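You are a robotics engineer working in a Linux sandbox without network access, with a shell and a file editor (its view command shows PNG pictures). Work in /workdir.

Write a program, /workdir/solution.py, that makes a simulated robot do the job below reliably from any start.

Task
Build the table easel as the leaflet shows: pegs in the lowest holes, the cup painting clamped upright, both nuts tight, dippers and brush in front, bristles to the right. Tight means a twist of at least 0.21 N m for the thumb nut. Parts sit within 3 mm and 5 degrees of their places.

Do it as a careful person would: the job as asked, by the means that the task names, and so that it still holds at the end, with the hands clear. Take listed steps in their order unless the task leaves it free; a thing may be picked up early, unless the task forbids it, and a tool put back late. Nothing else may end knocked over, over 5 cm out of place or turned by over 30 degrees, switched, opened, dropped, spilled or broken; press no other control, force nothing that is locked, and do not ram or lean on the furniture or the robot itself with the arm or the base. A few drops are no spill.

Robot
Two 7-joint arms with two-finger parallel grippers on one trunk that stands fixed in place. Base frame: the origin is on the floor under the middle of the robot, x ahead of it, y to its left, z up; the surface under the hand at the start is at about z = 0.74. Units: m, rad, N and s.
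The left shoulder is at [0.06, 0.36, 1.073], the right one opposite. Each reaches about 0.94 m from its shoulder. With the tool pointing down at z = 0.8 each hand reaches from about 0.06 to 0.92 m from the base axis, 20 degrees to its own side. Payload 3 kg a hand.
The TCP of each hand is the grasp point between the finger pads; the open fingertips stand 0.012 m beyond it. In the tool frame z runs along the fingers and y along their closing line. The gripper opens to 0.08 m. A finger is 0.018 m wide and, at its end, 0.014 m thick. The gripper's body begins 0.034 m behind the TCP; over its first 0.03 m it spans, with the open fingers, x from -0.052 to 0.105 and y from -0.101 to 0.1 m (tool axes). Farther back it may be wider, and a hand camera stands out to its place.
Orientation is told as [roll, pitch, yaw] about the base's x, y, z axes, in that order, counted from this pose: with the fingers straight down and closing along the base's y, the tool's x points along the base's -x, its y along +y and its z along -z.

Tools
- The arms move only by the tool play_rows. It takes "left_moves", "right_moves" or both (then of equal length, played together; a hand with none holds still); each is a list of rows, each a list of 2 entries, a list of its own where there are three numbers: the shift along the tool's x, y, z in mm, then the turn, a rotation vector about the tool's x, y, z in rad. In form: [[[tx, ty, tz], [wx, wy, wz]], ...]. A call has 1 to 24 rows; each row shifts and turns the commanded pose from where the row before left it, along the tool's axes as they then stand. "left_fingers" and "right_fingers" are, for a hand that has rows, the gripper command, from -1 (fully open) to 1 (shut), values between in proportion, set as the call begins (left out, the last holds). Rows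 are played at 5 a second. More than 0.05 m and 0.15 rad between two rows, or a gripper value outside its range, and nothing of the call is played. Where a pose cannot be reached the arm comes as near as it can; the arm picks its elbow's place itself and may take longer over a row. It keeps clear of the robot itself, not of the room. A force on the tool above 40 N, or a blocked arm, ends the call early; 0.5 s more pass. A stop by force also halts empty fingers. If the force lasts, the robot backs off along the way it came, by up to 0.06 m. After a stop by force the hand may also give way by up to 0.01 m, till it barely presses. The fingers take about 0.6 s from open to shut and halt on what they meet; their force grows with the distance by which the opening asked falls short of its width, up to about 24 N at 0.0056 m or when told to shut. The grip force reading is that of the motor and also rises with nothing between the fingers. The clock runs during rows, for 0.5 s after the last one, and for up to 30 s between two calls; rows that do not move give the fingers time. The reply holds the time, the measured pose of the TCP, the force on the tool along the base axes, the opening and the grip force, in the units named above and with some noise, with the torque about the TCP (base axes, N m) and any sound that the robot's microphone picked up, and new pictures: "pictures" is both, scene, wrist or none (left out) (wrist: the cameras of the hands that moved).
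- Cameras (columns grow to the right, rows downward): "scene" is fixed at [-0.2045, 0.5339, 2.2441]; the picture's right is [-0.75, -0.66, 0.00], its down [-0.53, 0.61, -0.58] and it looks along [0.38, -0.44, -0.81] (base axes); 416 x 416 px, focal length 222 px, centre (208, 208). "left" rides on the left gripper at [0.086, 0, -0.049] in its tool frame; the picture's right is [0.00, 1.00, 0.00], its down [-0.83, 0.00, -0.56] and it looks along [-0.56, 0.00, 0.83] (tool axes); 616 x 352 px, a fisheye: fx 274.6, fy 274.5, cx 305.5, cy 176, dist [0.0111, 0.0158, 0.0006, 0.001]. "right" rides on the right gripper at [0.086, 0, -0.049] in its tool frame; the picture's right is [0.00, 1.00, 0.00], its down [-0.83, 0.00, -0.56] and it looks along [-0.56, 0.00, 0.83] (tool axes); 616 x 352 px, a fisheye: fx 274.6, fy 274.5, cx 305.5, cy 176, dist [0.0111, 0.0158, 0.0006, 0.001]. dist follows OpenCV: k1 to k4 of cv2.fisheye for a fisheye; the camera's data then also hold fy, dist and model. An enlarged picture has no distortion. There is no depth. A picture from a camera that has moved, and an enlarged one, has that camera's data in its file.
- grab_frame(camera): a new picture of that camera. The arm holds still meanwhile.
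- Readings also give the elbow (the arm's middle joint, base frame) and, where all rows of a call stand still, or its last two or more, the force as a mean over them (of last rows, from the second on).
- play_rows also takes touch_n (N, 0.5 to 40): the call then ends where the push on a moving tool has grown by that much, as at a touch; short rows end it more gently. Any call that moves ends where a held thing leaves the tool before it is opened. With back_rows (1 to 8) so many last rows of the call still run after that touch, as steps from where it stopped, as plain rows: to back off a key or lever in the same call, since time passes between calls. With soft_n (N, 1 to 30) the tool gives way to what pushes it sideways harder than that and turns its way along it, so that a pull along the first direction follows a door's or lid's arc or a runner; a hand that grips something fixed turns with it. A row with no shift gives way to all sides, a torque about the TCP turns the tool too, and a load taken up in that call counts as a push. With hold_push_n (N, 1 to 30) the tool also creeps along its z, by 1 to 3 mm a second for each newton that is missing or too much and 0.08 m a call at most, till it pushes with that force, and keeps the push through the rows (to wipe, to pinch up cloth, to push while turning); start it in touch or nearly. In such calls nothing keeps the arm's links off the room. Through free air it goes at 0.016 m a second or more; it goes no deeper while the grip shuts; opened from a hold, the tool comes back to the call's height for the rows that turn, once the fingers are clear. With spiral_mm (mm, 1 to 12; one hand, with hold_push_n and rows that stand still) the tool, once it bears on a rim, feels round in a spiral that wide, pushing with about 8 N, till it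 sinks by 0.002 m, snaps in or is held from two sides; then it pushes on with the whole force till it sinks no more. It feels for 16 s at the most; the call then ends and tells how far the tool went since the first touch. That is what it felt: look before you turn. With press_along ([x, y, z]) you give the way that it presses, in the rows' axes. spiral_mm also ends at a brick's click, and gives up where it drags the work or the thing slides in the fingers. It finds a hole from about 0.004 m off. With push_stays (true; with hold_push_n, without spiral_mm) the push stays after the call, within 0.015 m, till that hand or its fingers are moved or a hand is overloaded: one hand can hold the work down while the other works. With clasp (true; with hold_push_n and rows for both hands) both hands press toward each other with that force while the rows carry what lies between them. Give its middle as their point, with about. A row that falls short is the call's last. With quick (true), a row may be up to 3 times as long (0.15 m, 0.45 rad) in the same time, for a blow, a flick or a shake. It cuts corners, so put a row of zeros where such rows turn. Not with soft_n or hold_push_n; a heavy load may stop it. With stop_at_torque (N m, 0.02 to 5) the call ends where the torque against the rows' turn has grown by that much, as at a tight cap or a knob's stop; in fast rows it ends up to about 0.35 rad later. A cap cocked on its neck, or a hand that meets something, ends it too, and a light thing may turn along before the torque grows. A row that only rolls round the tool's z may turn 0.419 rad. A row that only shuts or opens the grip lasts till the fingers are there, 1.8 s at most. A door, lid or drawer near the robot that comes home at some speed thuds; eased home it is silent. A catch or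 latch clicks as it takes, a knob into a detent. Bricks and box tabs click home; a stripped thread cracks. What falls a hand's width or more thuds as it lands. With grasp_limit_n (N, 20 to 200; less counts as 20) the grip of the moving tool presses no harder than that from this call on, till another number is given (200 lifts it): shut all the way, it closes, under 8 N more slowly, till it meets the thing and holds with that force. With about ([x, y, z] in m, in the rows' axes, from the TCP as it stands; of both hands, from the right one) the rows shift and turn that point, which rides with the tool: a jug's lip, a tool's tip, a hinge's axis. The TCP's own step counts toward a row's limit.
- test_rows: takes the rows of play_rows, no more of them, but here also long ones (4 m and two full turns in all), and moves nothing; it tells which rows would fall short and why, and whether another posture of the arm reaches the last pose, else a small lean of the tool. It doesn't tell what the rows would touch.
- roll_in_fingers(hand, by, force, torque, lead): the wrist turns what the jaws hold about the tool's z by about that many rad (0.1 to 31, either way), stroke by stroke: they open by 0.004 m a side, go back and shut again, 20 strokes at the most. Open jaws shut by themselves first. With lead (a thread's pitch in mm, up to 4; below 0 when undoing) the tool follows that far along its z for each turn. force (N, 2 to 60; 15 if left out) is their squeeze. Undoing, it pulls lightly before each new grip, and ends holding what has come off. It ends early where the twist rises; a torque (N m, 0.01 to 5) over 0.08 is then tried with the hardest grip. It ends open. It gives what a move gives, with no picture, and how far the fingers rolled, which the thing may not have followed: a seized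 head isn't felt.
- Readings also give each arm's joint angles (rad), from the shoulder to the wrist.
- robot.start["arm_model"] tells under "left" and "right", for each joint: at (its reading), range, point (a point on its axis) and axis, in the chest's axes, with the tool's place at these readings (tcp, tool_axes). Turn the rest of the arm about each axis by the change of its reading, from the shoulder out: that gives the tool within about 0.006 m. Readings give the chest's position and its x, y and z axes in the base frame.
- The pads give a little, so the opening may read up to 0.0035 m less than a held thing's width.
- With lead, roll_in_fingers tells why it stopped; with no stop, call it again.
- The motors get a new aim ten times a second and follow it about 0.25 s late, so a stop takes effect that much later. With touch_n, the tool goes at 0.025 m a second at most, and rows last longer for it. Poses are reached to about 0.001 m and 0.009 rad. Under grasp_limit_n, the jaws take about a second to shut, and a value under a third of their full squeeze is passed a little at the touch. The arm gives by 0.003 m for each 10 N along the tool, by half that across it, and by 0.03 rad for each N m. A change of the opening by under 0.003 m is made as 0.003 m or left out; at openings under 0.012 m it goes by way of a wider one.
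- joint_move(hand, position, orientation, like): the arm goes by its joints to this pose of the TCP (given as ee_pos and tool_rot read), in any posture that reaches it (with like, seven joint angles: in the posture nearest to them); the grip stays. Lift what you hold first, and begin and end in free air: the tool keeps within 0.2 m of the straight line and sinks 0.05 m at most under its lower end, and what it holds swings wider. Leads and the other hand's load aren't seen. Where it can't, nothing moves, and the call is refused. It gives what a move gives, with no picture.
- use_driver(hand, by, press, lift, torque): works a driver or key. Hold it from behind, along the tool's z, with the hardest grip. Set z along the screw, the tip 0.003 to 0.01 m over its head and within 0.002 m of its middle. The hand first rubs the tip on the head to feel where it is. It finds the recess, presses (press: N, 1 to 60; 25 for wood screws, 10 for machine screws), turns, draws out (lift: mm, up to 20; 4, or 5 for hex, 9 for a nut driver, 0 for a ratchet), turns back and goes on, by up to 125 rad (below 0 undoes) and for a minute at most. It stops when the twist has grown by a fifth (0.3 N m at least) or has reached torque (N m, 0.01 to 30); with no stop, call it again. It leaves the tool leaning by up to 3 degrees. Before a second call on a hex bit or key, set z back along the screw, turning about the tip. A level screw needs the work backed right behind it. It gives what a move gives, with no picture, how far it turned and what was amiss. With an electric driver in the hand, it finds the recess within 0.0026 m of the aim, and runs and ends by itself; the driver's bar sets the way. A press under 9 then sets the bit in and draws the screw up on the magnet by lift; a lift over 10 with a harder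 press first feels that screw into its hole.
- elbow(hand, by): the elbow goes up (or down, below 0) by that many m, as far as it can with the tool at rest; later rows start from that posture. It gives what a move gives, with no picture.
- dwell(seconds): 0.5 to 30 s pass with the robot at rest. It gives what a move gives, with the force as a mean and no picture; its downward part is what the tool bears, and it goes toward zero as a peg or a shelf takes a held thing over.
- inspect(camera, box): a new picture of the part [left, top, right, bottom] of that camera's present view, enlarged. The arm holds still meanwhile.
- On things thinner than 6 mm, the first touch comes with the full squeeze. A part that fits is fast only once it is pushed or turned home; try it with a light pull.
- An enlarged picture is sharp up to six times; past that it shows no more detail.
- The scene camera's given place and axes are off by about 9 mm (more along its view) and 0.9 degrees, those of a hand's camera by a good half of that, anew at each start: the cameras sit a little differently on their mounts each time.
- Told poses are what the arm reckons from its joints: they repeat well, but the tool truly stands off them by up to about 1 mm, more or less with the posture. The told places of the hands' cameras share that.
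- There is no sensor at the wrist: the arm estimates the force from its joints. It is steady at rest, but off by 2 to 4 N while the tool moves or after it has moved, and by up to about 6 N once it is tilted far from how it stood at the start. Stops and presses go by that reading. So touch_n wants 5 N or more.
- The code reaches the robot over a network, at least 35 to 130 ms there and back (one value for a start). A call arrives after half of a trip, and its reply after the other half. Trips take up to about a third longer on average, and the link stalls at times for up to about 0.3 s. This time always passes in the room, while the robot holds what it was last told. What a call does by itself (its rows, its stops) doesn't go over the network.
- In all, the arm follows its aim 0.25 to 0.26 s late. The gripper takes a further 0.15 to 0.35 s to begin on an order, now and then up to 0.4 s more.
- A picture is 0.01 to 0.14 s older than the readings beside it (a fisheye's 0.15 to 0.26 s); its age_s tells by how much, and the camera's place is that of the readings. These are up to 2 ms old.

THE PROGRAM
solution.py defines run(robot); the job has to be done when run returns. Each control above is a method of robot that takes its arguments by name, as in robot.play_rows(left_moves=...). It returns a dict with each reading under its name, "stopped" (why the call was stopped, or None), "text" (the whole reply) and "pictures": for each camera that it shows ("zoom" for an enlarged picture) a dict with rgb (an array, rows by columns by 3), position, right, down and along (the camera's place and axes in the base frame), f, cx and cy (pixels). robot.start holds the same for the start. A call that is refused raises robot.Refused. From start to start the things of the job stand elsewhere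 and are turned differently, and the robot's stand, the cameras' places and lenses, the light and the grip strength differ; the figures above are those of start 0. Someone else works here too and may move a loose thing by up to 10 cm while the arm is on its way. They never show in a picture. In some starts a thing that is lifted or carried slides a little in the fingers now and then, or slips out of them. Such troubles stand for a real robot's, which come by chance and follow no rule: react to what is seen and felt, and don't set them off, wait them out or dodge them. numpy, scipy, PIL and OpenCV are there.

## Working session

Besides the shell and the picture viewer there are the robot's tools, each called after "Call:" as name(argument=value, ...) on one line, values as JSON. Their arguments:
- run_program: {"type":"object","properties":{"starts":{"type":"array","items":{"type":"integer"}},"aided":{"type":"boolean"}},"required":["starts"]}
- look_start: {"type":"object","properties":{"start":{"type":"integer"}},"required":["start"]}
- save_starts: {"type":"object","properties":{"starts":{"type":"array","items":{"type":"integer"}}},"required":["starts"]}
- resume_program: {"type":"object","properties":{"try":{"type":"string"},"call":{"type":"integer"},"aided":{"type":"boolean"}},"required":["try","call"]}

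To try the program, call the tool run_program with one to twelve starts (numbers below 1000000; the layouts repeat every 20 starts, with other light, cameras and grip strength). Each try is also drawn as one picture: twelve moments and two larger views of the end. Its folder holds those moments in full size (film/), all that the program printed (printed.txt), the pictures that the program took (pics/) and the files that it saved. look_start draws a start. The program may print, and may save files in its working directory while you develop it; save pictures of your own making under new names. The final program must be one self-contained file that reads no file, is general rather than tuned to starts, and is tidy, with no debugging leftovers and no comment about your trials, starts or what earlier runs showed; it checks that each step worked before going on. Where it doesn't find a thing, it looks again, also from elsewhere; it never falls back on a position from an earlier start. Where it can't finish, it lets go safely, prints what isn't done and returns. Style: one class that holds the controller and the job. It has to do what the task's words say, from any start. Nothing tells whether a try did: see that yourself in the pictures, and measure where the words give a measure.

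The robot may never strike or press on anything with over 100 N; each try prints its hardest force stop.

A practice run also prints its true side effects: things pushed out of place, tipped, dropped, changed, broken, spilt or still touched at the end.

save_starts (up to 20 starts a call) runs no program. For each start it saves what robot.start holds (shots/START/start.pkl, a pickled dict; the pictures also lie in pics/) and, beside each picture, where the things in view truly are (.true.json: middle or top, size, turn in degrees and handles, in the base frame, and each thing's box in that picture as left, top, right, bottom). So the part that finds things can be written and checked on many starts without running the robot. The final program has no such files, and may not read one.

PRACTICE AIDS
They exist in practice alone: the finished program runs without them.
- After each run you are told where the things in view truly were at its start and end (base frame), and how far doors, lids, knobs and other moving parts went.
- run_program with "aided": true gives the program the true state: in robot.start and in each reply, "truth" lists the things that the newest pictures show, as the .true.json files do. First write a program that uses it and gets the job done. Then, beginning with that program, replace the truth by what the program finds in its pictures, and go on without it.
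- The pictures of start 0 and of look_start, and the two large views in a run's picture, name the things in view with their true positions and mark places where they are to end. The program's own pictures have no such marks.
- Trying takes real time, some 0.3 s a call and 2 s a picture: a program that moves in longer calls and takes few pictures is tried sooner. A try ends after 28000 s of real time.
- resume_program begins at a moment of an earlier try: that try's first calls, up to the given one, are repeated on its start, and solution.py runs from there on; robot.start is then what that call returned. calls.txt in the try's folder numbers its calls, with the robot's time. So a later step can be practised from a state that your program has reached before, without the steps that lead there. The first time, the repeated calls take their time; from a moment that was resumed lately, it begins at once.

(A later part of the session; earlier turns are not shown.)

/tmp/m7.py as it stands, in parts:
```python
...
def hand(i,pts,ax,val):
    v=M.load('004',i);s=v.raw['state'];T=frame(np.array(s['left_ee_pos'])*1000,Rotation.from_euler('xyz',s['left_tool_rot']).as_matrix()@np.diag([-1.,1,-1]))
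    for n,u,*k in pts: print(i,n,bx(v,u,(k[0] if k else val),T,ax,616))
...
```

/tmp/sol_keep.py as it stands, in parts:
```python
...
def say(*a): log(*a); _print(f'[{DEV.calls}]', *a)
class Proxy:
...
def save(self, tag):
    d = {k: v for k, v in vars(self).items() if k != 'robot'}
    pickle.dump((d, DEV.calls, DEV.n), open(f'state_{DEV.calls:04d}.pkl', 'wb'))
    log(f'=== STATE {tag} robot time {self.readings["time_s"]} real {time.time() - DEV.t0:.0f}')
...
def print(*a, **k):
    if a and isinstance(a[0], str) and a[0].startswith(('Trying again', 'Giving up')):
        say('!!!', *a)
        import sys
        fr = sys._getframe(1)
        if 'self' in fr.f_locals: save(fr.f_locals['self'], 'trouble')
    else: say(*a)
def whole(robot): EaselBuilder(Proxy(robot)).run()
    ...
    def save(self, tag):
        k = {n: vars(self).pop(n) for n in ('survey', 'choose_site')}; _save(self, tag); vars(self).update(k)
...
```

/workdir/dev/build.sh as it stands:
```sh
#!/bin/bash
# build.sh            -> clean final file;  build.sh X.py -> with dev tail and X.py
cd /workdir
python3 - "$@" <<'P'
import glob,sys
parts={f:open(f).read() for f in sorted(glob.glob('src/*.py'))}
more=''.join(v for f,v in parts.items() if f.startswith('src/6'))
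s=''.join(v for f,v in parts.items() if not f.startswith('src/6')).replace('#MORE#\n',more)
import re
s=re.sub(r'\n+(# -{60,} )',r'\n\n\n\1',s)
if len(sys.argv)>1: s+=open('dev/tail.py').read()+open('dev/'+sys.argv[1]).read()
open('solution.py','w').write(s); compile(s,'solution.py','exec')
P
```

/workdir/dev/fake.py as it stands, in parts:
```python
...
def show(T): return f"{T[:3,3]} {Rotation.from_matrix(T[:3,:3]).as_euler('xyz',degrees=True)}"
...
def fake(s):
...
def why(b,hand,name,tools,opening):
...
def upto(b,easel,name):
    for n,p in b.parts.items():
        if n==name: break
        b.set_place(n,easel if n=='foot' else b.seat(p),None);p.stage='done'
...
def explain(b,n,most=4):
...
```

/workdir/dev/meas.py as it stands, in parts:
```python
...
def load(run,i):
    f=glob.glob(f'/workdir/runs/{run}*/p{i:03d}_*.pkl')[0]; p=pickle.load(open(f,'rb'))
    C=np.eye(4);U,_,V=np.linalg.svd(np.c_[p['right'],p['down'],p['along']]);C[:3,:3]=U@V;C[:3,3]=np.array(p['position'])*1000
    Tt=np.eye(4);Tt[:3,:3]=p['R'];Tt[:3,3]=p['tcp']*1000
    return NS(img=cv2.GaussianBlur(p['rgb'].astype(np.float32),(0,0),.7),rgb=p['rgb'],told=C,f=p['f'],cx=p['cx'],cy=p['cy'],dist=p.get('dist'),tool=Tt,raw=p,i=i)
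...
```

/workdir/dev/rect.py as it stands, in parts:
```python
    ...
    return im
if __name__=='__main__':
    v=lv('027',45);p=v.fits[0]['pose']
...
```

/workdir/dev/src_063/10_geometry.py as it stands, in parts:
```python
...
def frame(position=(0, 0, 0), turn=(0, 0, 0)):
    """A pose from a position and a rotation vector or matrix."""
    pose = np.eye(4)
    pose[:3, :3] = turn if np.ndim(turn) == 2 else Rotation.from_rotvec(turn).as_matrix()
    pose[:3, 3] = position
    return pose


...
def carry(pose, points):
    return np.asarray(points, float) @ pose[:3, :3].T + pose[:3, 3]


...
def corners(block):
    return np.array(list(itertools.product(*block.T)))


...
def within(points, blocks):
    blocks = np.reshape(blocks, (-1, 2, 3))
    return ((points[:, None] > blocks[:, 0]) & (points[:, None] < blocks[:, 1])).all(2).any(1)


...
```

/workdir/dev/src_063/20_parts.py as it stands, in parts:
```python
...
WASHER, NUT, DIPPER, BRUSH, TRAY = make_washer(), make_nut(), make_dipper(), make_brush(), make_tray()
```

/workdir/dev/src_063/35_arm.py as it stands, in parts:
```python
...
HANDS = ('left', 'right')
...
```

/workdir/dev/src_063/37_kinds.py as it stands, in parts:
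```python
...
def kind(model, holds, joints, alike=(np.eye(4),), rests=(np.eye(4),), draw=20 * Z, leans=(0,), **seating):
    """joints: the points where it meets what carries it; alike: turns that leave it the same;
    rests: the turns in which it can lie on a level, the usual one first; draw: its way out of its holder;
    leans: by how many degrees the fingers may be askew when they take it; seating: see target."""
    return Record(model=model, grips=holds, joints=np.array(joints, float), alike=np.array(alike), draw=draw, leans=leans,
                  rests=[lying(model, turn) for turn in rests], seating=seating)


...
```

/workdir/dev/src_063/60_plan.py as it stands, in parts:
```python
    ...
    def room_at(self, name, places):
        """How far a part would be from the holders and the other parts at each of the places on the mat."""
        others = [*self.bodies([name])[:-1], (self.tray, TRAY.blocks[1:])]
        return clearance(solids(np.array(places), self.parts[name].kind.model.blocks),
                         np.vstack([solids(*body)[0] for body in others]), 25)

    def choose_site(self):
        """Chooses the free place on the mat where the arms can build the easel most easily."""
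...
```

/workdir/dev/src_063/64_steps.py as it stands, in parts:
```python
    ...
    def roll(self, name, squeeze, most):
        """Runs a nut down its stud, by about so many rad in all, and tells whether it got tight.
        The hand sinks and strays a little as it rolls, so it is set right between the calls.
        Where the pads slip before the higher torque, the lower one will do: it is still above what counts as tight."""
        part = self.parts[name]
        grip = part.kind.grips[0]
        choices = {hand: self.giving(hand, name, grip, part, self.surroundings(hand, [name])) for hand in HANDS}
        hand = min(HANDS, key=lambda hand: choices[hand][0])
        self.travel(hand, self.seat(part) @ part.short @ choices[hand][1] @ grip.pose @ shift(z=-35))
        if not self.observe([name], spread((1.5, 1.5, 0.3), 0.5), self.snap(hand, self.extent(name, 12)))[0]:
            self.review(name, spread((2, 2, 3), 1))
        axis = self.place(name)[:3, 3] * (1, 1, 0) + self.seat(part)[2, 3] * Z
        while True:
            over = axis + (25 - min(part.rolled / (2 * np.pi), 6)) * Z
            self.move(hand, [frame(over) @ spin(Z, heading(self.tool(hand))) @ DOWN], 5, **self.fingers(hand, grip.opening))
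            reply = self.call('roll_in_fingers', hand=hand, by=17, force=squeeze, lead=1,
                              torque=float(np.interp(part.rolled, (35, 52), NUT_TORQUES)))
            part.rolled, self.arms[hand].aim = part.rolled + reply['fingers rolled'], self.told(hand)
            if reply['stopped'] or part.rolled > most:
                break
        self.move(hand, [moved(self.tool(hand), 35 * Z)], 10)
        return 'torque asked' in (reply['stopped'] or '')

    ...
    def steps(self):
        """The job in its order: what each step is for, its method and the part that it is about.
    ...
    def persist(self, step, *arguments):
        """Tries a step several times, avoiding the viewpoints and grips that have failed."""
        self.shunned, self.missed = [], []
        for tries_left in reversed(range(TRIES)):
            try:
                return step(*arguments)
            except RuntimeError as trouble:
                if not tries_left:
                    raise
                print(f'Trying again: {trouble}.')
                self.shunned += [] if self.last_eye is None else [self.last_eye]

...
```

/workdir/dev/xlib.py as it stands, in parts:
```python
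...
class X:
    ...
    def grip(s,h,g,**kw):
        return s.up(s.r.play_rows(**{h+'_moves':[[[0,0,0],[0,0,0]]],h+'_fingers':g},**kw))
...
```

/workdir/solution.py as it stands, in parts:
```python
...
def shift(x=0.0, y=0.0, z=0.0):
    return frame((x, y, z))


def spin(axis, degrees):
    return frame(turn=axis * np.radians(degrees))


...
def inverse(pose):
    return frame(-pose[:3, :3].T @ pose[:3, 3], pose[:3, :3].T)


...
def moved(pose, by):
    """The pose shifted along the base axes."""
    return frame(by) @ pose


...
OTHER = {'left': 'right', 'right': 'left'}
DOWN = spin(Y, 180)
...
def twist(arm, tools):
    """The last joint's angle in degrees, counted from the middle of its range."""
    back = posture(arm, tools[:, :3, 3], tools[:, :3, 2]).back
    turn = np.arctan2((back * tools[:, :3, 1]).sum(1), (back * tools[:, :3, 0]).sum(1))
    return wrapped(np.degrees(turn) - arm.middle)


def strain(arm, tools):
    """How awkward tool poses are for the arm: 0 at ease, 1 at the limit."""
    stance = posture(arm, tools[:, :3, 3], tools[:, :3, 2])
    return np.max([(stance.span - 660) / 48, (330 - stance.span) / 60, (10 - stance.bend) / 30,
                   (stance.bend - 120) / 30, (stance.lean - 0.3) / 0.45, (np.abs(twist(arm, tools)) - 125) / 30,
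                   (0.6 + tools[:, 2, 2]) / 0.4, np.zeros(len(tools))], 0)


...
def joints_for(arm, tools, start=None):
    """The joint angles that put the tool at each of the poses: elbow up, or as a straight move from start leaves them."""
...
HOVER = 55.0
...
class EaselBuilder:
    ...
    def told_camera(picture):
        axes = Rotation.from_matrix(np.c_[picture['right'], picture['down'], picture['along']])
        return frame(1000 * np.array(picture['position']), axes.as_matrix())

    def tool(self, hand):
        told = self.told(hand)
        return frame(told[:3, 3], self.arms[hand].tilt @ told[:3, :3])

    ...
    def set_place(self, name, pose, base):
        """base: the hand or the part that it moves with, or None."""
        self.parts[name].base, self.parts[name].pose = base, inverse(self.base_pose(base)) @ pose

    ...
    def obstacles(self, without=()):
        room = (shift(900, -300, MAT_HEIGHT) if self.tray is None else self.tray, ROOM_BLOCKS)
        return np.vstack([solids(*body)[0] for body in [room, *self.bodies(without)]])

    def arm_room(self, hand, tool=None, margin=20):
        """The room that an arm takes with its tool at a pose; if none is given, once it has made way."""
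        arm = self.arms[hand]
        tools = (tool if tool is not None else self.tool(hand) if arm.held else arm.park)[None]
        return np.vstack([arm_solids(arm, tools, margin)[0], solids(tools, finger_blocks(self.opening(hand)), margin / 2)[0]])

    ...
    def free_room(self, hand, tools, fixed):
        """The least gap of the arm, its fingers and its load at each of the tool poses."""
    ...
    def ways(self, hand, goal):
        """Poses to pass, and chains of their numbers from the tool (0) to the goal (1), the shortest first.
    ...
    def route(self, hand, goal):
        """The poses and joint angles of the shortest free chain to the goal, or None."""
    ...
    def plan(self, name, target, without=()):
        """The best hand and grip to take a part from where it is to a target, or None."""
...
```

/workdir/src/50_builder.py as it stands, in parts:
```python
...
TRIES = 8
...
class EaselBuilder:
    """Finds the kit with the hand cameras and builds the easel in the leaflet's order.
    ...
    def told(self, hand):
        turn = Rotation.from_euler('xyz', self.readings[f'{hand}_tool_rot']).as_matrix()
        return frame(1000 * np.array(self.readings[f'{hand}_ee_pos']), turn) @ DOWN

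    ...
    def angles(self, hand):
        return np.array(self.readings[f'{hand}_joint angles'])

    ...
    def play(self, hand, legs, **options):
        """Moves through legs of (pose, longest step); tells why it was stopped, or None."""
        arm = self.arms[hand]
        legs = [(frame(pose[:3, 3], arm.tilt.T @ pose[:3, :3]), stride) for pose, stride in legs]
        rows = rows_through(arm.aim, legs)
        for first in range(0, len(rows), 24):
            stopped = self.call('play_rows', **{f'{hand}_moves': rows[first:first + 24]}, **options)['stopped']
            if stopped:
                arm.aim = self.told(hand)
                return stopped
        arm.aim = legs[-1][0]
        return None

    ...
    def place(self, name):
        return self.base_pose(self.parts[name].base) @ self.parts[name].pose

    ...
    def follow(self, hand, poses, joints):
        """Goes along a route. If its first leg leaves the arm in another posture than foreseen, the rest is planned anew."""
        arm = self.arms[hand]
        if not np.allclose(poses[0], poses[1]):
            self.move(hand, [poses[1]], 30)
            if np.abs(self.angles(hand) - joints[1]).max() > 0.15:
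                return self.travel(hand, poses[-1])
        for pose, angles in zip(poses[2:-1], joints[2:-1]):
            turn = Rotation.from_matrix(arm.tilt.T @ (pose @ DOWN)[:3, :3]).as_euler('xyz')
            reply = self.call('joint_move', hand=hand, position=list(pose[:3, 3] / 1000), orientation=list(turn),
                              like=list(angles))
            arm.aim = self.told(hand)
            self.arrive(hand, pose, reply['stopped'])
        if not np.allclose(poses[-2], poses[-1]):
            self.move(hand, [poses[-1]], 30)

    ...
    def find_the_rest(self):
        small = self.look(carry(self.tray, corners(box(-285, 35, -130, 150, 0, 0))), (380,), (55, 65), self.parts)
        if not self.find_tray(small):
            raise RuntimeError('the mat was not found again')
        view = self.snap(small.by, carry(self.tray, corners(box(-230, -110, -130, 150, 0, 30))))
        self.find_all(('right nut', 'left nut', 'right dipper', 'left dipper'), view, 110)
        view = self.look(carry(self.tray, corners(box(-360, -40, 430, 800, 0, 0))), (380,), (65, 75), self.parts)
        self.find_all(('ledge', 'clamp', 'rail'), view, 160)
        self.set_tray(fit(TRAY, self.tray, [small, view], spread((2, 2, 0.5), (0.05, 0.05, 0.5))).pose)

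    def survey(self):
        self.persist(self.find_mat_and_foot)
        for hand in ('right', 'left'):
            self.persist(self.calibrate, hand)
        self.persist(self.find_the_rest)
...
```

```bash
cd /workdir; cat runs/063_start259/pics/483_zoom.json | head -c 700; echo; cat > /tmp/t7.py <<'P'
exec(open('/workdir/dev/fake.py').read())
b=fake(19); site=shift(682,31,752)@spin(Z,26.5); b.parts['foot'].seat=site
upto(b,site,'right nut')
b.set_place('right nut',shift(773,-87,752),None)
p=b.plan('right nut',b.parts['right nut'])
print(p and (p.hand,p.cost,p.grip.cost,show(p.tool),p.tool[:3,2]))
goal=p.tool@shift(z=-HOVER); hand=p.hand; arm=b.arms[hand]
print('goal',why(b,hand,'x',goal[None],80), why(b,hand,'x',goal[None],40))
fixed=np.vstack([b.obstacles([None]), b.arm_room(OTHER[hand], b.tool(OTHER[hand]))])
poses,chains=b.ways(hand,goal)
print('room',b.free_room(hand,poses[:2],fixed))
print(b.route(hand,goal) is not None)
for d in (0,20,40,60,90,120,160):
    t=goal@shift(z=-d); print('back',d,b.free_room(hand,t[None],fixed),why(b,hand,'x',t[None],80))
for d in (20,40,60,90,120,160,250):
    t=moved(goal,d*Z); print('up',d,b.free_room(hand,t[None],fixed),why(b,hand,'x',t[None],80))
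P
python3 /tmp/t7.py; cmp solution.py dev/sol_063.py && echo same
```

```text
{"position": [0.6186, -0.1294, 1.0363], "right": [-0.2592, 0.9658, 0.003], "down": [0.8366, 0.223, 0.5004], "along": [0.4826, 0.1323, -0.8658], "f": 1651.4, "cx": 329.6, "cy": 320.2, "age_s": 0.198}
('right', np.float64(45.23121003160077), np.float64(30.0), '[773.   -91.95 767.95] [180. -45.  90.]', array([ 0.  ,  0.71, -0.71]))
goal strain 0.89 [] strain 0.89 []
room [40.   30.17]
True
back 0 [30.17] strain 0.89 []
back 20 [31.67] strain 0.90 []
back 40 [40.] strain 0.90 []
back 60 [40.] strain 0.90 []
back 90 [40.] strain 0.90 []
back 120 [40.] strain 0.90 []
back 160 [40.] strain 0.90 []
up 20 [29.36] strain 0.89 []
up 40 [28.5] strain 0.89 []
up 60 [28.5] strain 0.89 []
up 90 [33.94] strain 0.89 []
up 120 [38.7] strain 0.89 []
up 160 [38.7] strain 0.89 []
up 250 [40.] strain 0.89 []
same
```

```bash
cd /workdir; cat > /tmp/t7.py <<'P'
exec(open('/workdir/dev/fake.py').read())
import copy
def stand(b,hand,tool):
    arm=b.arms[hand]
    b.readings[f'{hand}_ee_pos']=list(tool[:3,3]/1000); b.readings[f'{hand}_tool_rot']=list(Rotation.from_matrix((tool@DOWN)[:3,:3]).as_euler('xyz'))
    b.readings[f'{hand}_joint angles']=list(joints_for(arm,tool[None])[0])
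rng=np.random.default_rng(0)
j=json.load(open('/workdir/runs/063_start259/pics/483_zoom.json'))
for k in range(10):
    b=fake(19); site=shift(682+rng.normal(),31+rng.normal(),752)@spin(Z,26.5); b.parts['foot'].seat=site
    upto(b,site,'right nut')
    b.set_place('right nut',shift(773+rng.normal(),-87+rng.normal(),752)@spin(Z,rng.uniform(0,15)*(k>4)),None)
    stand(b,'right',b.told_camera(j)@inverse(b.arms['right'].lens)); stand(b,'left',b.arms['left'].park)
    p=b.plan('right nut',b.parts['right nut'])
    if not p: print('no plan'); continue
    goal=p.tool@shift(z=-HOVER); hand=p.hand; arm=b.arms[hand]
    fixed=np.vstack([b.obstacles([None]), b.arm_room(OTHER[hand], b.tool(OTHER[hand]))])
    poses,chains=b.ways(hand,goal)
    print(p.hand,round(p.cost),p.grip.cost,p.tool[:3,2],'tw',twist(arm,poses[:2]),'strain',strain(arm,poses[:2]),'room',b.free_room(hand,poses[:2],fixed),b.route(hand,goal) is not None, why(b,hand,'x',goal[None],80))
P
python3 /tmp/t7.py; cmp solution.py dev/sol_063.py && echo same
```

```text
right 45 30.0 [ 0.    0.71 -0.71] tw [ -51.33 -144.32] strain [0.   0.89] room [30.47 30.27] True strain 0.89 []
right 43 30.0 [ 0.    0.71 -0.71] tw [ -51.33 -144.22] strain [0.   0.89] room [30.87 29.71] True strain 0.89 []
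right 46 30.0 [ 0.    0.71 -0.71] tw [ -51.33 -144.32] strain [0.   0.89] room [30.63 29.93] True strain 0.89 []
right 46 30.0 [ 0.    0.71 -0.71] tw [ -51.33 -144.36] strain [0.   0.89] room [30.47 30.45] True strain 0.89 []
right 44 30.0 [ 0.    0.71 -0.71] tw [ -51.33 -144.36] strain [0.   0.89] room [30.92 30.39] True strain 0.89 []
no plan
no plan
no plan
no plan
right 44 30.0 [ 0.03  0.71 -0.71] tw [ -51.33 -148.1 ] strain [0.   0.88] room [30.92 30.23] True strain 0.88 []
same
```

```bash
cd /workdir; cat > dev/dry.py <<'P'
# kinematic dry run: no pictures, no contacts; only planning, routing and viewpoints are exercised
import sys,os,io,copy
os.environ['OMP_NUM_THREADS']=os.environ['OPENBLAS_NUM_THREADS']='1'
src=open('/workdir/dev/fake.py').read().split('\n')
import glob,re
parts={f:open(f).read() for f in sorted(glob.glob('/workdir/src/*.py'))}
more=''.join(v for f,v in parts.items() if '/src/6' in f)
exec(compile(''.join(v for f,v in parts.items() if '/src/6' not in f).replace('#MORE#\n',more),'sol','exec'))
exec('\n'.join(src[:1]+src[3:]))
def stand(b,hand,tool,q=None):
    b.readings[f'{hand}_ee_pos']=list(tool[:3,3]/1000); b.readings[f'{hand}_tool_rot']=list(Rotation.from_matrix((tool@DOWN)[:3,:3]).as_euler('xyz'))
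    b.readings[f'{hand}_joint angles']=list(joints_for(b.arms[hand],tool[None],q)[0]); b.arms[hand].aim=tool
class Dry(EaselBuilder):
    width=0; takes=()
    def call(self,control,**a):
        if control=='joint_move':
            stand(self,a['hand'],frame(1000*np.array(a['position']),Rotation.from_euler('xyz',a['orientation']).as_matrix())@DOWN,np.array(a['like']))
        if control=='play_rows':
            for h in HANDS:
                if f'{h}_moves' in a:
                    t=self.told(h)
                    for s,w in a[f'{h}_moves']: t=t@frame(s,w)
                    stand(self,h,t,self.angles(h))
                if f'{h}_fingers' in a: self.readings[f'{h}_width']=((1-a[f'{h}_fingers'])*40 or self.width)/1000
        if control=='roll_in_fingers': return {'stopped':'torque asked','fingers rolled':17}
        return {'stopped':None}
    def snap(self,hand,points=None): return Record(by=hand,camera=self.tool(hand)@self.arms[hand].lens)
    def sees(self,hand,points): return True
    def observe(self,names,doubt,view): return set(names),doubt*0.03
    def confirm(self,name): return True
    def seek(self,name): self.parts[name].lost=False
    def take(self,plan):
        self.takes+=(f'{plan.name}:{plan.hand[0]}{plan.cost:.0f}',); self.width=plan.grip.width
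        if len(self.takes)>14: raise RuntimeError('too many takes')
        try: super().take(plan)
        finally: self.width=self.width if self.arms[plan.hand].held else 0
def base(s):
    f=f'/tmp/site{s}.pkl'; b=fake(s); b.__class__=Dry
    if not os.path.exists(f): b.choose_site(); pickle.dump(b.parts['foot'].seat,open(f,'wb'))
    b.parts['foot'].seat=pickle.load(open(f,'rb'))
    for h in HANDS: stand(b,h,b.arms[h].park)
    return b
LOOSE=['foot','ledge','clamp','rail','right nut','left nut','right dipper','left dipper']
def case(k,names=LOOSE):
    rng=np.random.default_rng(k); s=k%20; b=base(s); name=names[rng.integers(len(names))]
    upto(b,b.parts['foot'].seat,name)
    for n,p in b.parts.items():
        if p.stage=='done' and n!='foot': b.set_place(n,b.place(n),'foot')
    old=b.place(name)
    for _ in range(200):
        d=rng.uniform(40,100); a=rng.uniform(0,2*np.pi); new=moved(old,(d*np.cos(a),d*np.sin(a),0))@spin(Z,rng.uniform(-20,20))
        pts=carry(inverse(b.tray)@new,corners(b.parts[name].kind.model.bounds))*(1,1,0)-(0,0,1)
        if b.room_at(name,[new])[0]>5 and within(pts,TRAY.blocks[0]).mean()>=0.75: b.set_place(name,new,None); break
    return b,name
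def trial(k,names=LOOSE):
    b,name=case(k,names); t=time.time(); out=io.StringIO(); where=(inverse(b.parts['foot'].seat)@b.place(name))[:2,3].round()
    with contextlib.redirect_stdout(out):
        try: b.persist(b.install,name); res='ok'
        except RuntimeError as e: res='FAIL '+str(e)
    print(k,name,where,res,b.takes,set(out.getvalue().replace('Trying again: ','').split('\n'))-{''} or '',f'{time.time()-t:.0f}s',flush=True)
if __name__=='__main__':
    for k in eval(sys.argv[1]): trial(k,*map(eval,sys.argv[2:]))
P
(timeout 3000 python3 dev/dry.py 'range(0,400)' > /tmp/dry0.txt 2>&1 &) ; sleep 100; cat /tmp/dry0.txt
cat > dev/e1.py <<'P'
def run(robot):
    global TRIES; TRIES = 3
    whole(robot)
P
dev/build.sh e1.py
```

```text
Traceback (most recent call last):
  File "/workdir/dev/dry.py", line 62, in <module>
    for k in eval(sys.argv[1]): trial(k,*map(eval,sys.argv[2:]))
                                ~~~~~^^^^^^^^^^^^^^^^^^^^^^^^^^^
  File "/workdir/dev/dry.py", line 56, in trial
    b,name=case(k,names); t=time.time(); out=io.StringIO(); where=(inverse(b.parts['foot'].seat)@b.place(name))[:2,3].round()
           ~~~~^^^^^^^^^
  File "/workdir/dev/dry.py", line 46, in case
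    upto(b,b.parts['foot'].seat,name)
    ~~~~^^^^^^^^^^^^^^^^^^^^^^^^^^^^^
  File "<string>", line 40, in upto
  File "sol", line 830, in set_place
numpy._core._exceptions._UFuncNoLoopError: ufunc 'matmul' did not contain a loop with signature matching types (dtype('float64'), dtype('<U95')) -> None
```

Call:
resume_program(try="063_start259", call=0)

```text
refused: call: 1 to 436 in that try
```

Call:
save_starts(starts=[259])

```text
shots/259: start.pkl, pics/000_scene.true.json, pics/000_right.true.json, pics/000_left.true.json
```

```bash
cd /workdir; sed -i "s#/tmp/site{s}.pkl#/tmp/drysite{s}.pkl#" dev/dry.py; (timeout 3400 python3 dev/dry.py 'range(0,400)' > /tmp/dry0.txt 2>&1 &) ; sleep 45; cat /tmp/dry0.txt
cat > dev/e1.py <<'P'
def run(robot):
    global TRIES; TRIES = 3
    proxy = Proxy(robot); proxy.start = pickle.load(open('/workdir/shots/259/start.pkl', 'rb'))
    b = EaselBuilder(proxy); b.survey(); b.choose_site()
    try:
        for _, step, *arguments in list(b.steps())[:12]: b.persist(step, *arguments)
    except RuntimeError as e: say('FAILED', e); save(b, 'failed')
P
dev/build.sh e1.py
```

```text
0 right dipper [ -73. -320.] ok ('right dipper:r0',)  1s
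```

Call:
resume_program(try="063_start259", call=1)

```text
start 259: the program ran to its end; ended at 671 s after 373 calls; force stops 0; side effects: easel nut0 is still touched; picture: runs/065_start259/film.png
truly, at the start (base frame, m): easel foot middle [0.741, 0.001, 0.771], turned -13.0 degrees; easel upright middle [0.903, 0.387, 0.877], turned -93.0 degrees; ledge peg middle [0.798, -0.168, 0.768], turned -93.0 degrees; thick washer middle [0.79, -0.298, 0.763], turned -93.0 degrees; small steel dipper middle [0.705, -0.293, 0.767], turned -93.0 degrees; easel upright middle [0.898, 0.287, 0.877], turned -93.0 degrees; ledge peg middle [0.794, -0.228, 0.768], turned -93.0 degrees; thick washer middle [0.787, -0.358, 0.763], turned -93.0 degrees; small steel dipper middle [0.702, -0.353, 0.767], turned -93.0 degrees; dark easel ledge middle [0.618, 0.29, 0.762], turned -70.0 degrees; small cup painting middle [0.876, -0.273, 0.817], turned -93.0 degrees; easel clamp bar middle [0.763, 0.291, 0.761], turned -90.0 degrees; easel head rail middle [0.833, 0.326, 0.758], turned -93.0 degrees; black study brush middle [0.627, -0.249, 0.768], turned -93.0 degrees; thumb nut middle [0.712, -0.164, 0.76], turned -93.0 degrees; thumb nut middle [0.709, -0.223, 0.76], turned -93.0 degrees
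truly, at the end (base frame, m): easel foot middle [0.679, 0.03, 0.771], turned -63.0 degrees; easel upright middle [0.664, 0.135, 0.878], turned 117.0 degrees; ledge peg middle [0.749, -0.046, 0.801], turned -64.0 degrees; thick washer middle [0.754, -0.044, 0.985], turned -48.0 degrees; small steel dipper middle [0.705, -0.293, 0.767], turned -93.0 degrees; easel upright middle [0.755, -0.043, 0.878], turned -63.0 degrees; ledge peg middle [0.658, 0.132, 0.801], turned -63.0 degrees; thick washer middle [0.663, 0.134, 0.985], turned -18.0 degrees; small steel dipper middle [0.702, -0.353, 0.767], turned -93.0 degrees; dark easel ledge middle [0.701, 0.041, 0.818], turned -63.0 degrees; small cup painting middle [0.694, 0.037, 0.876], turned -63.0 degrees; easel clamp bar middle [0.702, 0.042, 0.943], turned -63.0 degrees; easel head rail middle [0.71, 0.045, 0.977], turned 117.0 degrees; black study brush middle [0.627, -0.249, 0.768], turned -93.0 degrees; thumb nut middle [0.774, -0.087, 0.79], turned -91.0 degrees; thumb nut middle [0.709, -0.223, 0.76], turned -93.0 degrees
[363] !!! Trying again: the right nut is not where it was.
[373] !!! Trying again: no free way for the right hand.
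[373] FAILED no free way for the right hand
```

```bash
cd /workdir; wc -l /tmp/dry0.txt; grep -v " ok " /tmp/dry0.txt | cut -c1-260; echo; grep " ok " /tmp/dry0.txt | grep "{" | cut -c1-220; tail -25 runs/064_start259/log.txt | cut -c1-220
```

```text
295 /tmp/dry0.txt
58 right nut [  10. -144.] FAIL no free way for the right hand ('right nut:r42', 'right nut:r42', 'right nut:r42') {'no free way for the right hand.'} 10s
87 right nut [  48. -151.] FAIL no free way for the right hand ('right nut:r42', 'right nut:r42', 'right nut:r42') {'no free way for the right hand.'} 10s
109 right nut [  37. -156.] FAIL no hand can bring the right nut to its seat () {'no hand can bring the right nut to its seat.'} 6s
118 rail [263. 152.] FAIL no hand can bring the rail to its seat () {'no hand can bring the rail to its seat.'} 16s
165 right nut [  33. -171.] FAIL no hand can bring the right nut to its seat () {'no hand can bring the right nut to its seat.'} 6s
253 right nut [  37. -179.] FAIL no hand can bring the right nut to its seat () {'no hand can bring the right nut to its seat.'} 5s
256 rail [146. 151.] FAIL no hand can bring the rail to its seat () {'no hand can bring the rail to its seat.'} 9s
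261 rail [232.  99.] FAIL no hand can bring the rail to its seat () {'no hand can bring the rail to its seat.'} 10s
279 right nut [  35. -172.] FAIL no hand can bring the right nut to its seat () {'no hand can bring the right nut to its seat.'} 5s
tail: cannot open 'runs/064_start259/log.txt' for reading: No such file or directory
```

```bash
cd /workdir; cp dev/sol_063.py solution.py; tail -22 runs/065_start259/log.txt | cut -c1-200; grep -h -A30 "is not where it was\.$" runs/0{40,42,47,60,65}*/log.txt | grep "SEEK\|sought" | cut -c1-120 | head -70
```

```text
[363] !!! Trying again: the right nut is not where it was.
[363] === STATE trouble robot time 652.0 real 1076
[363] SEEK right nut [ 711.23 -163.48  752.  ] [ 0.  0. 15.]
[364]    went [(696, -167, 823), (631, -185, 1034)] right tcp [ 631. -185. 1033.] tw -47 lean 0.01 elbow [ 217. -313. 1355.] side -1 q [0.28 0.27 0.01 1.78 0.01 1.25 0.04] t 654.3 dq 0.01
[365]    detect [0.84 0.78 0.38 0.34 0.32 0.28]
[365] found right nut [773.23 -89.01 752.  ] [ 0.  0. -0.]
[365]    sought right nut loose [773.23 -89.01 752.  ] [ 0.  0. -0.]
[365] TAKE right nut right 42.3 [773.23 -93.96 767.95] [  0.  45. -90.] opening 40
[367]    went [(631, -185, 1033), (707, -154, 920)] right tcp [ 773. -133.  806.] tw -145 lean 0.70 elbow [ 365. -327. 1184.] side -2 q [0.07 0.97 0.15 1.36 0.89 0.89 1.11] t 659.1 dq 0.09
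[368]    fit v75 NUT share 0.73 score 0.71 n 102 change [-1.75  1.18 -0.4   0.2   0.51  0.  ]
[368]    obs right nut [774.22 -87.64 752.  ] [ -0.01   0.01 -90.  ]
[369]    play right {'right_fingers': 0.0} to [ 774.22 -113.81  789.16] err [-0.02 -0.09 -0.56] [-4.45 -2.14 -4.74] F [-0.1 -0.3 -0.6] w 39.8
[370]    play right {'touch_n': 7} to [774.22 -92.6  767.95] err [ 0.78 -0.7   0.35] [-5.87 -2.15 -3.33] F [-0.3 -0.5  1.4] w 39.8
[371]    fingers right 0 27.2 30.9 F [-0.1 -0.6  1.5]
[372]    play right {} to [774.22 -92.6  797.95] err [-0.02 -0.3   0.35] [-4.45 -2.14 -4.74] F [ 0.7 -0.6 -1.2] w 27.2
[372] PUT right nut
[373]    went [(728, 253, 1086), (410, 403, 1123)] left tcp [ 410.  403. 1123.] tw 38 lean 0.01 elbow [ -65.  345. 1374.] side 1 q [-0.12 -0.65 -0.    2.55  0.01  1.24 -0.13] t 670.8 dq 0.0
[373] !!! Trying again: no free way for the right hand.
[373] === STATE trouble robot time 670.8 real 1104
[373] PUT right nut
[373] FAILED no free way for the right hand
[373] === STATE failed robot time 670.8 real 1105
[287] SEEK rail [832.75 385.05 752.  ] [ 0.    0.   -3.14]
[289]    sought rail loose [778.87 410.52 750.42] [ -1.49  17.39 175.79]
[443] SEEK right dipper [ 735.62 -227.82  752.  ] [0. 0. 0.]
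[445]    sought right dipper loose [ 787.98 -223.16  752.  ] [0. 0. 0.]
[453] SEEK left dipper [ 698.78 -280.58  752.  ] [  0.   0. -30.]
[455]    sought left dipper loose [ 701.11 -350.79  752.  ] [ 0.  0. -0.]
[230] SEEK clamp [748.71 288.56 752.  ] [ 0.    0.   -0.68]
[232]    sought clamp loose [728.63 311.5  752.  ] [0.   0.   0.22]
[398] SEEK left nut [ 718.87 -163.1   752.  ] [ 0.  0. 30.]
[400]    sought left nut loose [ 744.95 -119.67  752.  ] [ 0.  0. -0.]
[389] SEEK right nut [ 724.14 -191.96  752.  ] [ 0.  0. 45.]
[394]    sought right nut loose [ 765.96 -251.08  752.  ] [0. 0. 0.]
[450] SEEK left dipper [ 710.03 -213.7   752.  ] [ 0.  0. 15.]
[454]    sought left dipper loose [ 661.37 -165.25  752.  ] [0. 0. 0.]
[40] SEEK foot [699.47 122.64 751.53] [  0.02  -0.   -49.48]
[44]    sought foot loose [774.03 112.29 752.  ] [  0.     0.   -51.39]
[363] SEEK right nut [ 711.23 -163.48  752.  ] [ 0.  0. 15.]
[365]    sought right nut loose [773.23 -89.01 752.  ] [ 0.  0. -0.]
```

```bash
cd /workdir; cat > /tmp/t8.py <<'P'
__name__='x'
exec(open('/workdir/dev/dry.py').read())
for k in (109,165,253,279,118,256,261):
    b,n=case(k); print('==',k,'site',show(b.parts['foot'].seat)); explain(b,n,3)
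P
python3 /tmp/t8.py 2>&1 | cut -c1-220; grep -v " ok " /tmp/dry0.txt | cut -c1-100 | tail -5; wc -l /tmp/dry0.txt
```

```text
== 109 site [664. 105. 752.] [ 0.  0. 30.]
right nut [773.91 -12.16 752.  ] [ 0.    0.   -2.13] x [ 1.   -0.04  0.  ] z [0. 0. 1.] tray [-105.09  172.84    0.  ]
  left w28 o34 d7 dir [ 0.52  0.48 -0.71] take inf give 1 strain 0.89 [(-11.1, 'body1', 'ledge'), (-4.9, 'body1', 'foot'), (-2.3, 'body2', 'ledge'), (-2.2, 'fing', 'foot')]
  left w28 o34 d7 dir [ 0.52  0.48 -0.71] take inf give 0 strain 0.89 [(-16.6, 'camera', 'tray'), (-11.1, 'body1', 'ledge'), (-5.6, 'camera', 'room'), (-4.9, 'body1', 'foot')]
  left w28 o34 d7 dir [ 0.42  0.39 -0.82] take inf give 0 strain 0.85 [(-20.5, 'body1', 'ledge'), (-5.6, 'body2', 'ledge'), (-5.0, 'body1', 'right peg'), (-1.9, 'fing', 'foot')]
  right w28 o40 d7 dir [ 0.17  0.55 -0.82] take inf give 0 strain 0.37 [(0.7, 'body1', 'ledge'), (1.7, 'fing', 'tray'), (1.7, 'fing', 'tray'), (2.0, 'camera', 'tray')]
  right w28 o34 d7 dir [ 0.17  0.55 -0.82] take inf give 0 strain 0.37 [(0.7, 'body1', 'ledge'), (1.7, 'fing', 'tray'), (1.7, 'fing', 'tray'), (2.0, 'camera', 'tray')]
  right w28 o40 d7 dir [ 0.03  0.71 -0.71] take inf give 1 strain 1.14 [(1.1, 'fing', 'tray'), (1.1, 'fing', 'tray'), (5.4, 'blackbox', 'tray')]
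== 165 site [661.01 102.32 752.  ] [ 0.  0. 32.]
right nut [779.39 -25.07 752.  ] [  0.     0.   -13.49] x [ 0.97 -0.23  0.  ] z [0. 0. 1.] tray [-101.14  158.55    0.  ]
  left w28 o40 d7 dir [ 0.49  0.51 -0.71] take inf give 1 strain 1.27 [(-5.1, 'body1', 'ledge'), (-4.9, 'body1', 'foot'), (0.9, 'fing', 'tray'), (1.1, 'fing', 'tray')]
  left w28 o34 d7 dir [ 0.49  0.51 -0.71] take inf give 1 strain 1.27 [(-5.1, 'body1', 'ledge'), (-4.9, 'body1', 'foot'), (1.1, 'fing', 'tray'), (1.1, 'fing', 'tray')]
  left w28 o40 d7 dir [ 0.6   0.37 -0.71] take inf give 0 strain 0.81 [(-16.6, 'camera', 'tray'), (-15.2, 'body1', 'ledge'), (-8.2, 'body1', 'right peg'), (-6.4, 'body2', 'ledge')]
  right w28 o40 d7 dir [ 0.13  0.56 -0.82] take inf give 0 strain 0.43 [(1.7, 'fing', 'tray'), (1.7, 'fing', 'tray'), (2.0, 'camera', 'tray'), (6.4, 'body1', 'foot')]
  right w28 o34 d7 dir [ 0.13  0.56 -0.82] take inf give 0 strain 0.43 [(1.7, 'fing', 'tray'), (1.7, 'fing', 'tray'), (2.0, 'camera', 'tray'), (6.4, 'body1', 'foot')]
  right w28 o40 d7 dir [ 0.1   0.41 -0.91] take inf give 0 strain 0.20 [(0.5, 'disc', 'clamp'), (2.7, 'fing', 'tray'), (2.7, 'fing', 'tray'), (6.9, 'body1', 'ledge')]
== 253 site [668.09  15.71 752.  ] [ 0.  0. 29.]
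right nut [ 786.85 -123.18  752.  ] [ 0.    0.   38.09] x [0.79 0.62 0.  ] z [0. 0. 1.] tray [-93.84 153.21   0.  ]
  left w28 o40 d7 dir [ 0.65  0.28 -0.71] take inf give 1 strain 1.74 [(-17.2, 'body1', 'ledge'), (-16.4, 'body1', 'right peg'), (-15.9, 'body2', 'ledge'), (-8.4, 'body1', 'painting')]
  left w28 o34 d7 dir [ 0.65  0.28 -0.71] take inf give 1 strain 1.74 [(-17.2, 'body1', 'ledge'), (-16.4, 'body1', 'right peg'), (-15.9, 'body2', 'ledge'), (-8.4, 'body1', 'painting')]
  left w28 o40 d7 dir [ 0.65  0.28 -0.71] take inf give 0 strain 1.74 [(-17.2, 'body1', 'ledge'), (-16.6, 'camera', 'tray'), (-16.4, 'body1', 'right peg'), (-15.9, 'body2', 'ledge')]
  right w28 o40 d7 dir [ 0.21  0.53 -0.82] take inf give 0 strain 0.41 [(1.7, 'fing', 'tray'), (1.7, 'fing', 'tray'), (2.0, 'camera', 'tray'), (2.6, 'camera', 'left nut')]
  right w28 o34 d7 dir [ 0.21  0.53 -0.82] take inf give 0 strain 0.41 [(1.7, 'fing', 'tray'), (1.7, 'fing', 'tray'), (2.0, 'camera', 'tray'), (2.6, 'camera', 'left nut')]
  right w28 o40 d7 dir [ 0.09  0.7  -0.71] take inf give 1 strain 0.97 [(-1.4, 'blackbox', 'tray'), (1.1, 'body1', 'tray'), (1.1, 'fing', 'tray'), (1.1, 'fing', 'tray')]
== 279 site [676.47  27.85 752.  ] [ 0.  0. 27.]
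right nut [ 785.35 -109.75  752.  ] [  0.     0.   -15.91] x [ 0.96 -0.27  0.  ] z [0. 0. 1.] tray [-99.07 158.28   0.  ]
  left w28 o40 d7 dir [ 0.69  0.17 -0.71] take inf give 0 strain 1.28 [(-23.8, 'body2', 'ledge'), (-20.9, 'body1', 'right peg'), (-17.2, 'body1', 'ledge'), (-16.6, 'camera', 'tray')]
  left w28 o34 d7 dir [ 0.69  0.17 -0.71] take inf give 0 strain 1.28 [(-23.8, 'body2', 'ledge'), (-20.9, 'body1', 'right peg'), (-17.2, 'body1', 'ledge'), (-16.6, 'camera', 'tray')]
  left w28 o40 d7 dir [ 0.69  0.17 -0.71] take inf give 1 strain 1.28 [(-23.8, 'body2', 'ledge'), (-20.9, 'body1', 'right peg'), (-17.2, 'body1', 'ledge'), (-15.8, 'body2', 'painting')]
  right w28 o40 d7 dir [ 0.16  0.55 -0.82] take inf give 0 strain 0.47 [(1.7, 'fing', 'tray'), (1.7, 'fing', 'tray'), (2.0, 'camera', 'tray'), (8.5, 'body1', 'tray')]
  right w28 o34 d7 dir [ 0.16  0.55 -0.82] take inf give 0 strain 0.47 [(1.7, 'fing', 'tray'), (1.7, 'fing', 'tray'), (2.0, 'camera', 'tray'), (8.5, 'body1', 'tray')]
  right w28 o40 d7 dir [ 0.01  0.71 -0.71] take inf give 1 strain 0.89 [(-5.5, 'blackbox', 'tray'), (1.1, 'fing', 'tray'), (1.1, 'fing', 'tray'), (2.9, 'body1', 'tray')]
== 118 site [645.47  38.85 752.  ] [ 0.  0. 27.]
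rail [810.4  294.02 752.  ] [0.   0.   4.17] x [1.   0.07 0.  ] z [0. 0. 1.] tray [-63.65 553.44   0.  ]
  left w24 o30 d0.0 dir [ 0.02 -0.34 -0.94] take inf give 0 strain 0.10 [(-0.1, 'fing', 'tray')]
  left w24 o30 d0.0 dir [ 0.02 -0.34 -0.94] take inf give 0 strain 0.10 [(-0.1, 'fing', 'tray')]
  left w24 o30 d0.0 dir [ 0.02 -0.34 -0.94] take inf give inf strain 0.39 [(-0.1, 'fing', 'tray')]
  right w24 o36 d0.0 dir [-0.01  0.17 -0.98] take inf give 1 strain 4.53 [(-43.9, 'forearm', 'clamp'), (-41.7, 'disc', 'clamp'), (-33.4, 'disc', 'left upright'), (-31.3, 'forearm', 'painting')]
  right w24 o30 d0.0 dir [-0.01  0.17 -0.98] take inf give 1 strain 4.53 [(-43.9, 'forearm', 'clamp'), (-41.7, 'disc', 'clamp'), (-33.4, 'disc', 'left upright'), (-31.3, 'forearm', 'painting')]
  right w24 o36 d0.0 dir [-0.01  0.17 -0.98] take inf give 1 strain 4.53 [(-43.9, 'forearm', 'clamp'), (-41.7, 'disc', 'clamp'), (-33.4, 'disc', 'left upright'), (-31.3, 'forearm', 'painting')]
== 256 site [667.07 -11.67 752.  ] [ 0.  0. -5.]
rail [825.54 125.83 752.  ] [ 0.    0.   -6.48] x [ 0.99 -0.11  0.  ] z [0. 0. 1.] tray [-69.11 520.79   0.  ]
  left w24 o30 d0.0 dir [-0.04 -0.34 -0.94] take inf give 0 strain 1.03 [(-6.5, 'disc', 'clamp'), (1.0, 'fing', 'tray'), (4.1, 'disc', 'left upright')]
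  left w24 o30 d0.0 dir [-0.04 -0.34 -0.94] take inf give 0 strain 1.03 [(-6.5, 'disc', 'clamp'), (1.0, 'fing', 'tray'), (4.1, 'disc', 'left upright')]
  left w24 o30 d0.0 dir [-0.04 -0.34 -0.94] take inf give 6 strain 1.03 [(-6.5, 'disc', 'clamp'), (1.0, 'fing', 'tray'), (4.1, 'disc', 'left upright')]
  right w24 o36 d0.0 dir [-0. -0. -1.] take inf give 1 strain 3.06 [(-42.5, 'disc', 'clamp'), (-35.7, 'disc', 'left upright'), (-29.1, 'forearm', 'clamp'), (-29.0, 'wrist2', 'clamp')]
  right w24 o30 d0.0 dir [-0. -0. -1.] take inf give 1 strain 3.06 [(-42.5, 'disc', 'clamp'), (-35.7, 'disc', 'left upright'), (-29.1, 'forearm', 'clamp'), (-29.0, 'wrist2', 'clamp')]
  right w24 o36 d0.0 dir [ 0.  0. -1.] take inf give 0 strain 3.06 [(-42.5, 'disc', 'clamp'), (-35.7, 'disc', 'left upright'), (-29.1, 'forearm', 'clamp'), (-29.0, 'wrist2', 'clamp')]
== 261 site [676.84   5.56 752.  ] [ 0.  0. 25.]
rail [845.78 193.14 752.  ] [  0.     0.   -11.53] x [ 0.98 -0.2   0.  ] z [0. 0. 1.] tray [-63.04 511.59   0.  ]
  left w24 o36 d0.0 dir [-0.07 -0.34 -0.94] take inf give 11 strain 1.37 [(4.7, 'disc', 'clamp'), (8.6, 'camera', 'tray')]
  left w24 o30 d0.0 dir [-0.07 -0.34 -0.94] take inf give 11 strain 1.37 [(4.7, 'disc', 'clamp'), (8.6, 'camera', 'tray')]
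  left w24 o36 d0.0 dir [-0.07 -0.34 -0.94] take inf give inf strain 1.37 [(4.7, 'disc', 'clamp')]
  right w24 o36 d0.0 dir [ 0.  0. -1.] take inf give 2 strain 4.33 [(-33.5, 'forearm', 'clamp'), (-32.7, 'disc', 'clamp'), (-32.6, 'disc', 'left upright'), (-22.8, 'forearm', 'painting')]
  right w24 o30 d0.0 dir [ 0.  0. -1.] take inf give 2 strain 4.33 [(-33.5, 'forearm', 'clamp'), (-32.7, 'disc', 'clamp'), (-32.6, 'disc', 'left upright'), (-22.8, 'forearm', 'painting')]
  right w24 o36 d0.0 dir [ 0.  0. -1.] take inf give 2 strain 4.33 [(-33.5, 'forearm', 'clamp'), (-32.7, 'disc', 'clamp'), (-32.6, 'disc', 'left upright'), (-22.8, 'forearm', 'painting')]
165 right nut [  33. -171.] FAIL no hand can bring the right nut to its seat () {'no hand can bring 
253 right nut [  37. -179.] FAIL no hand can bring the right nut to its seat () {'no hand can bring 
256 rail [146. 151.] FAIL no hand can bring the rail to its seat () {'no hand can bring the rail to 
261 rail [232.  99.] FAIL no hand can bring the rail to its seat () {'no hand can bring the rail to 
279 right nut [  35. -172.] FAIL no hand can bring the right nut to its seat () {'no hand can bring 
295 /tmp/dry0.txt
```

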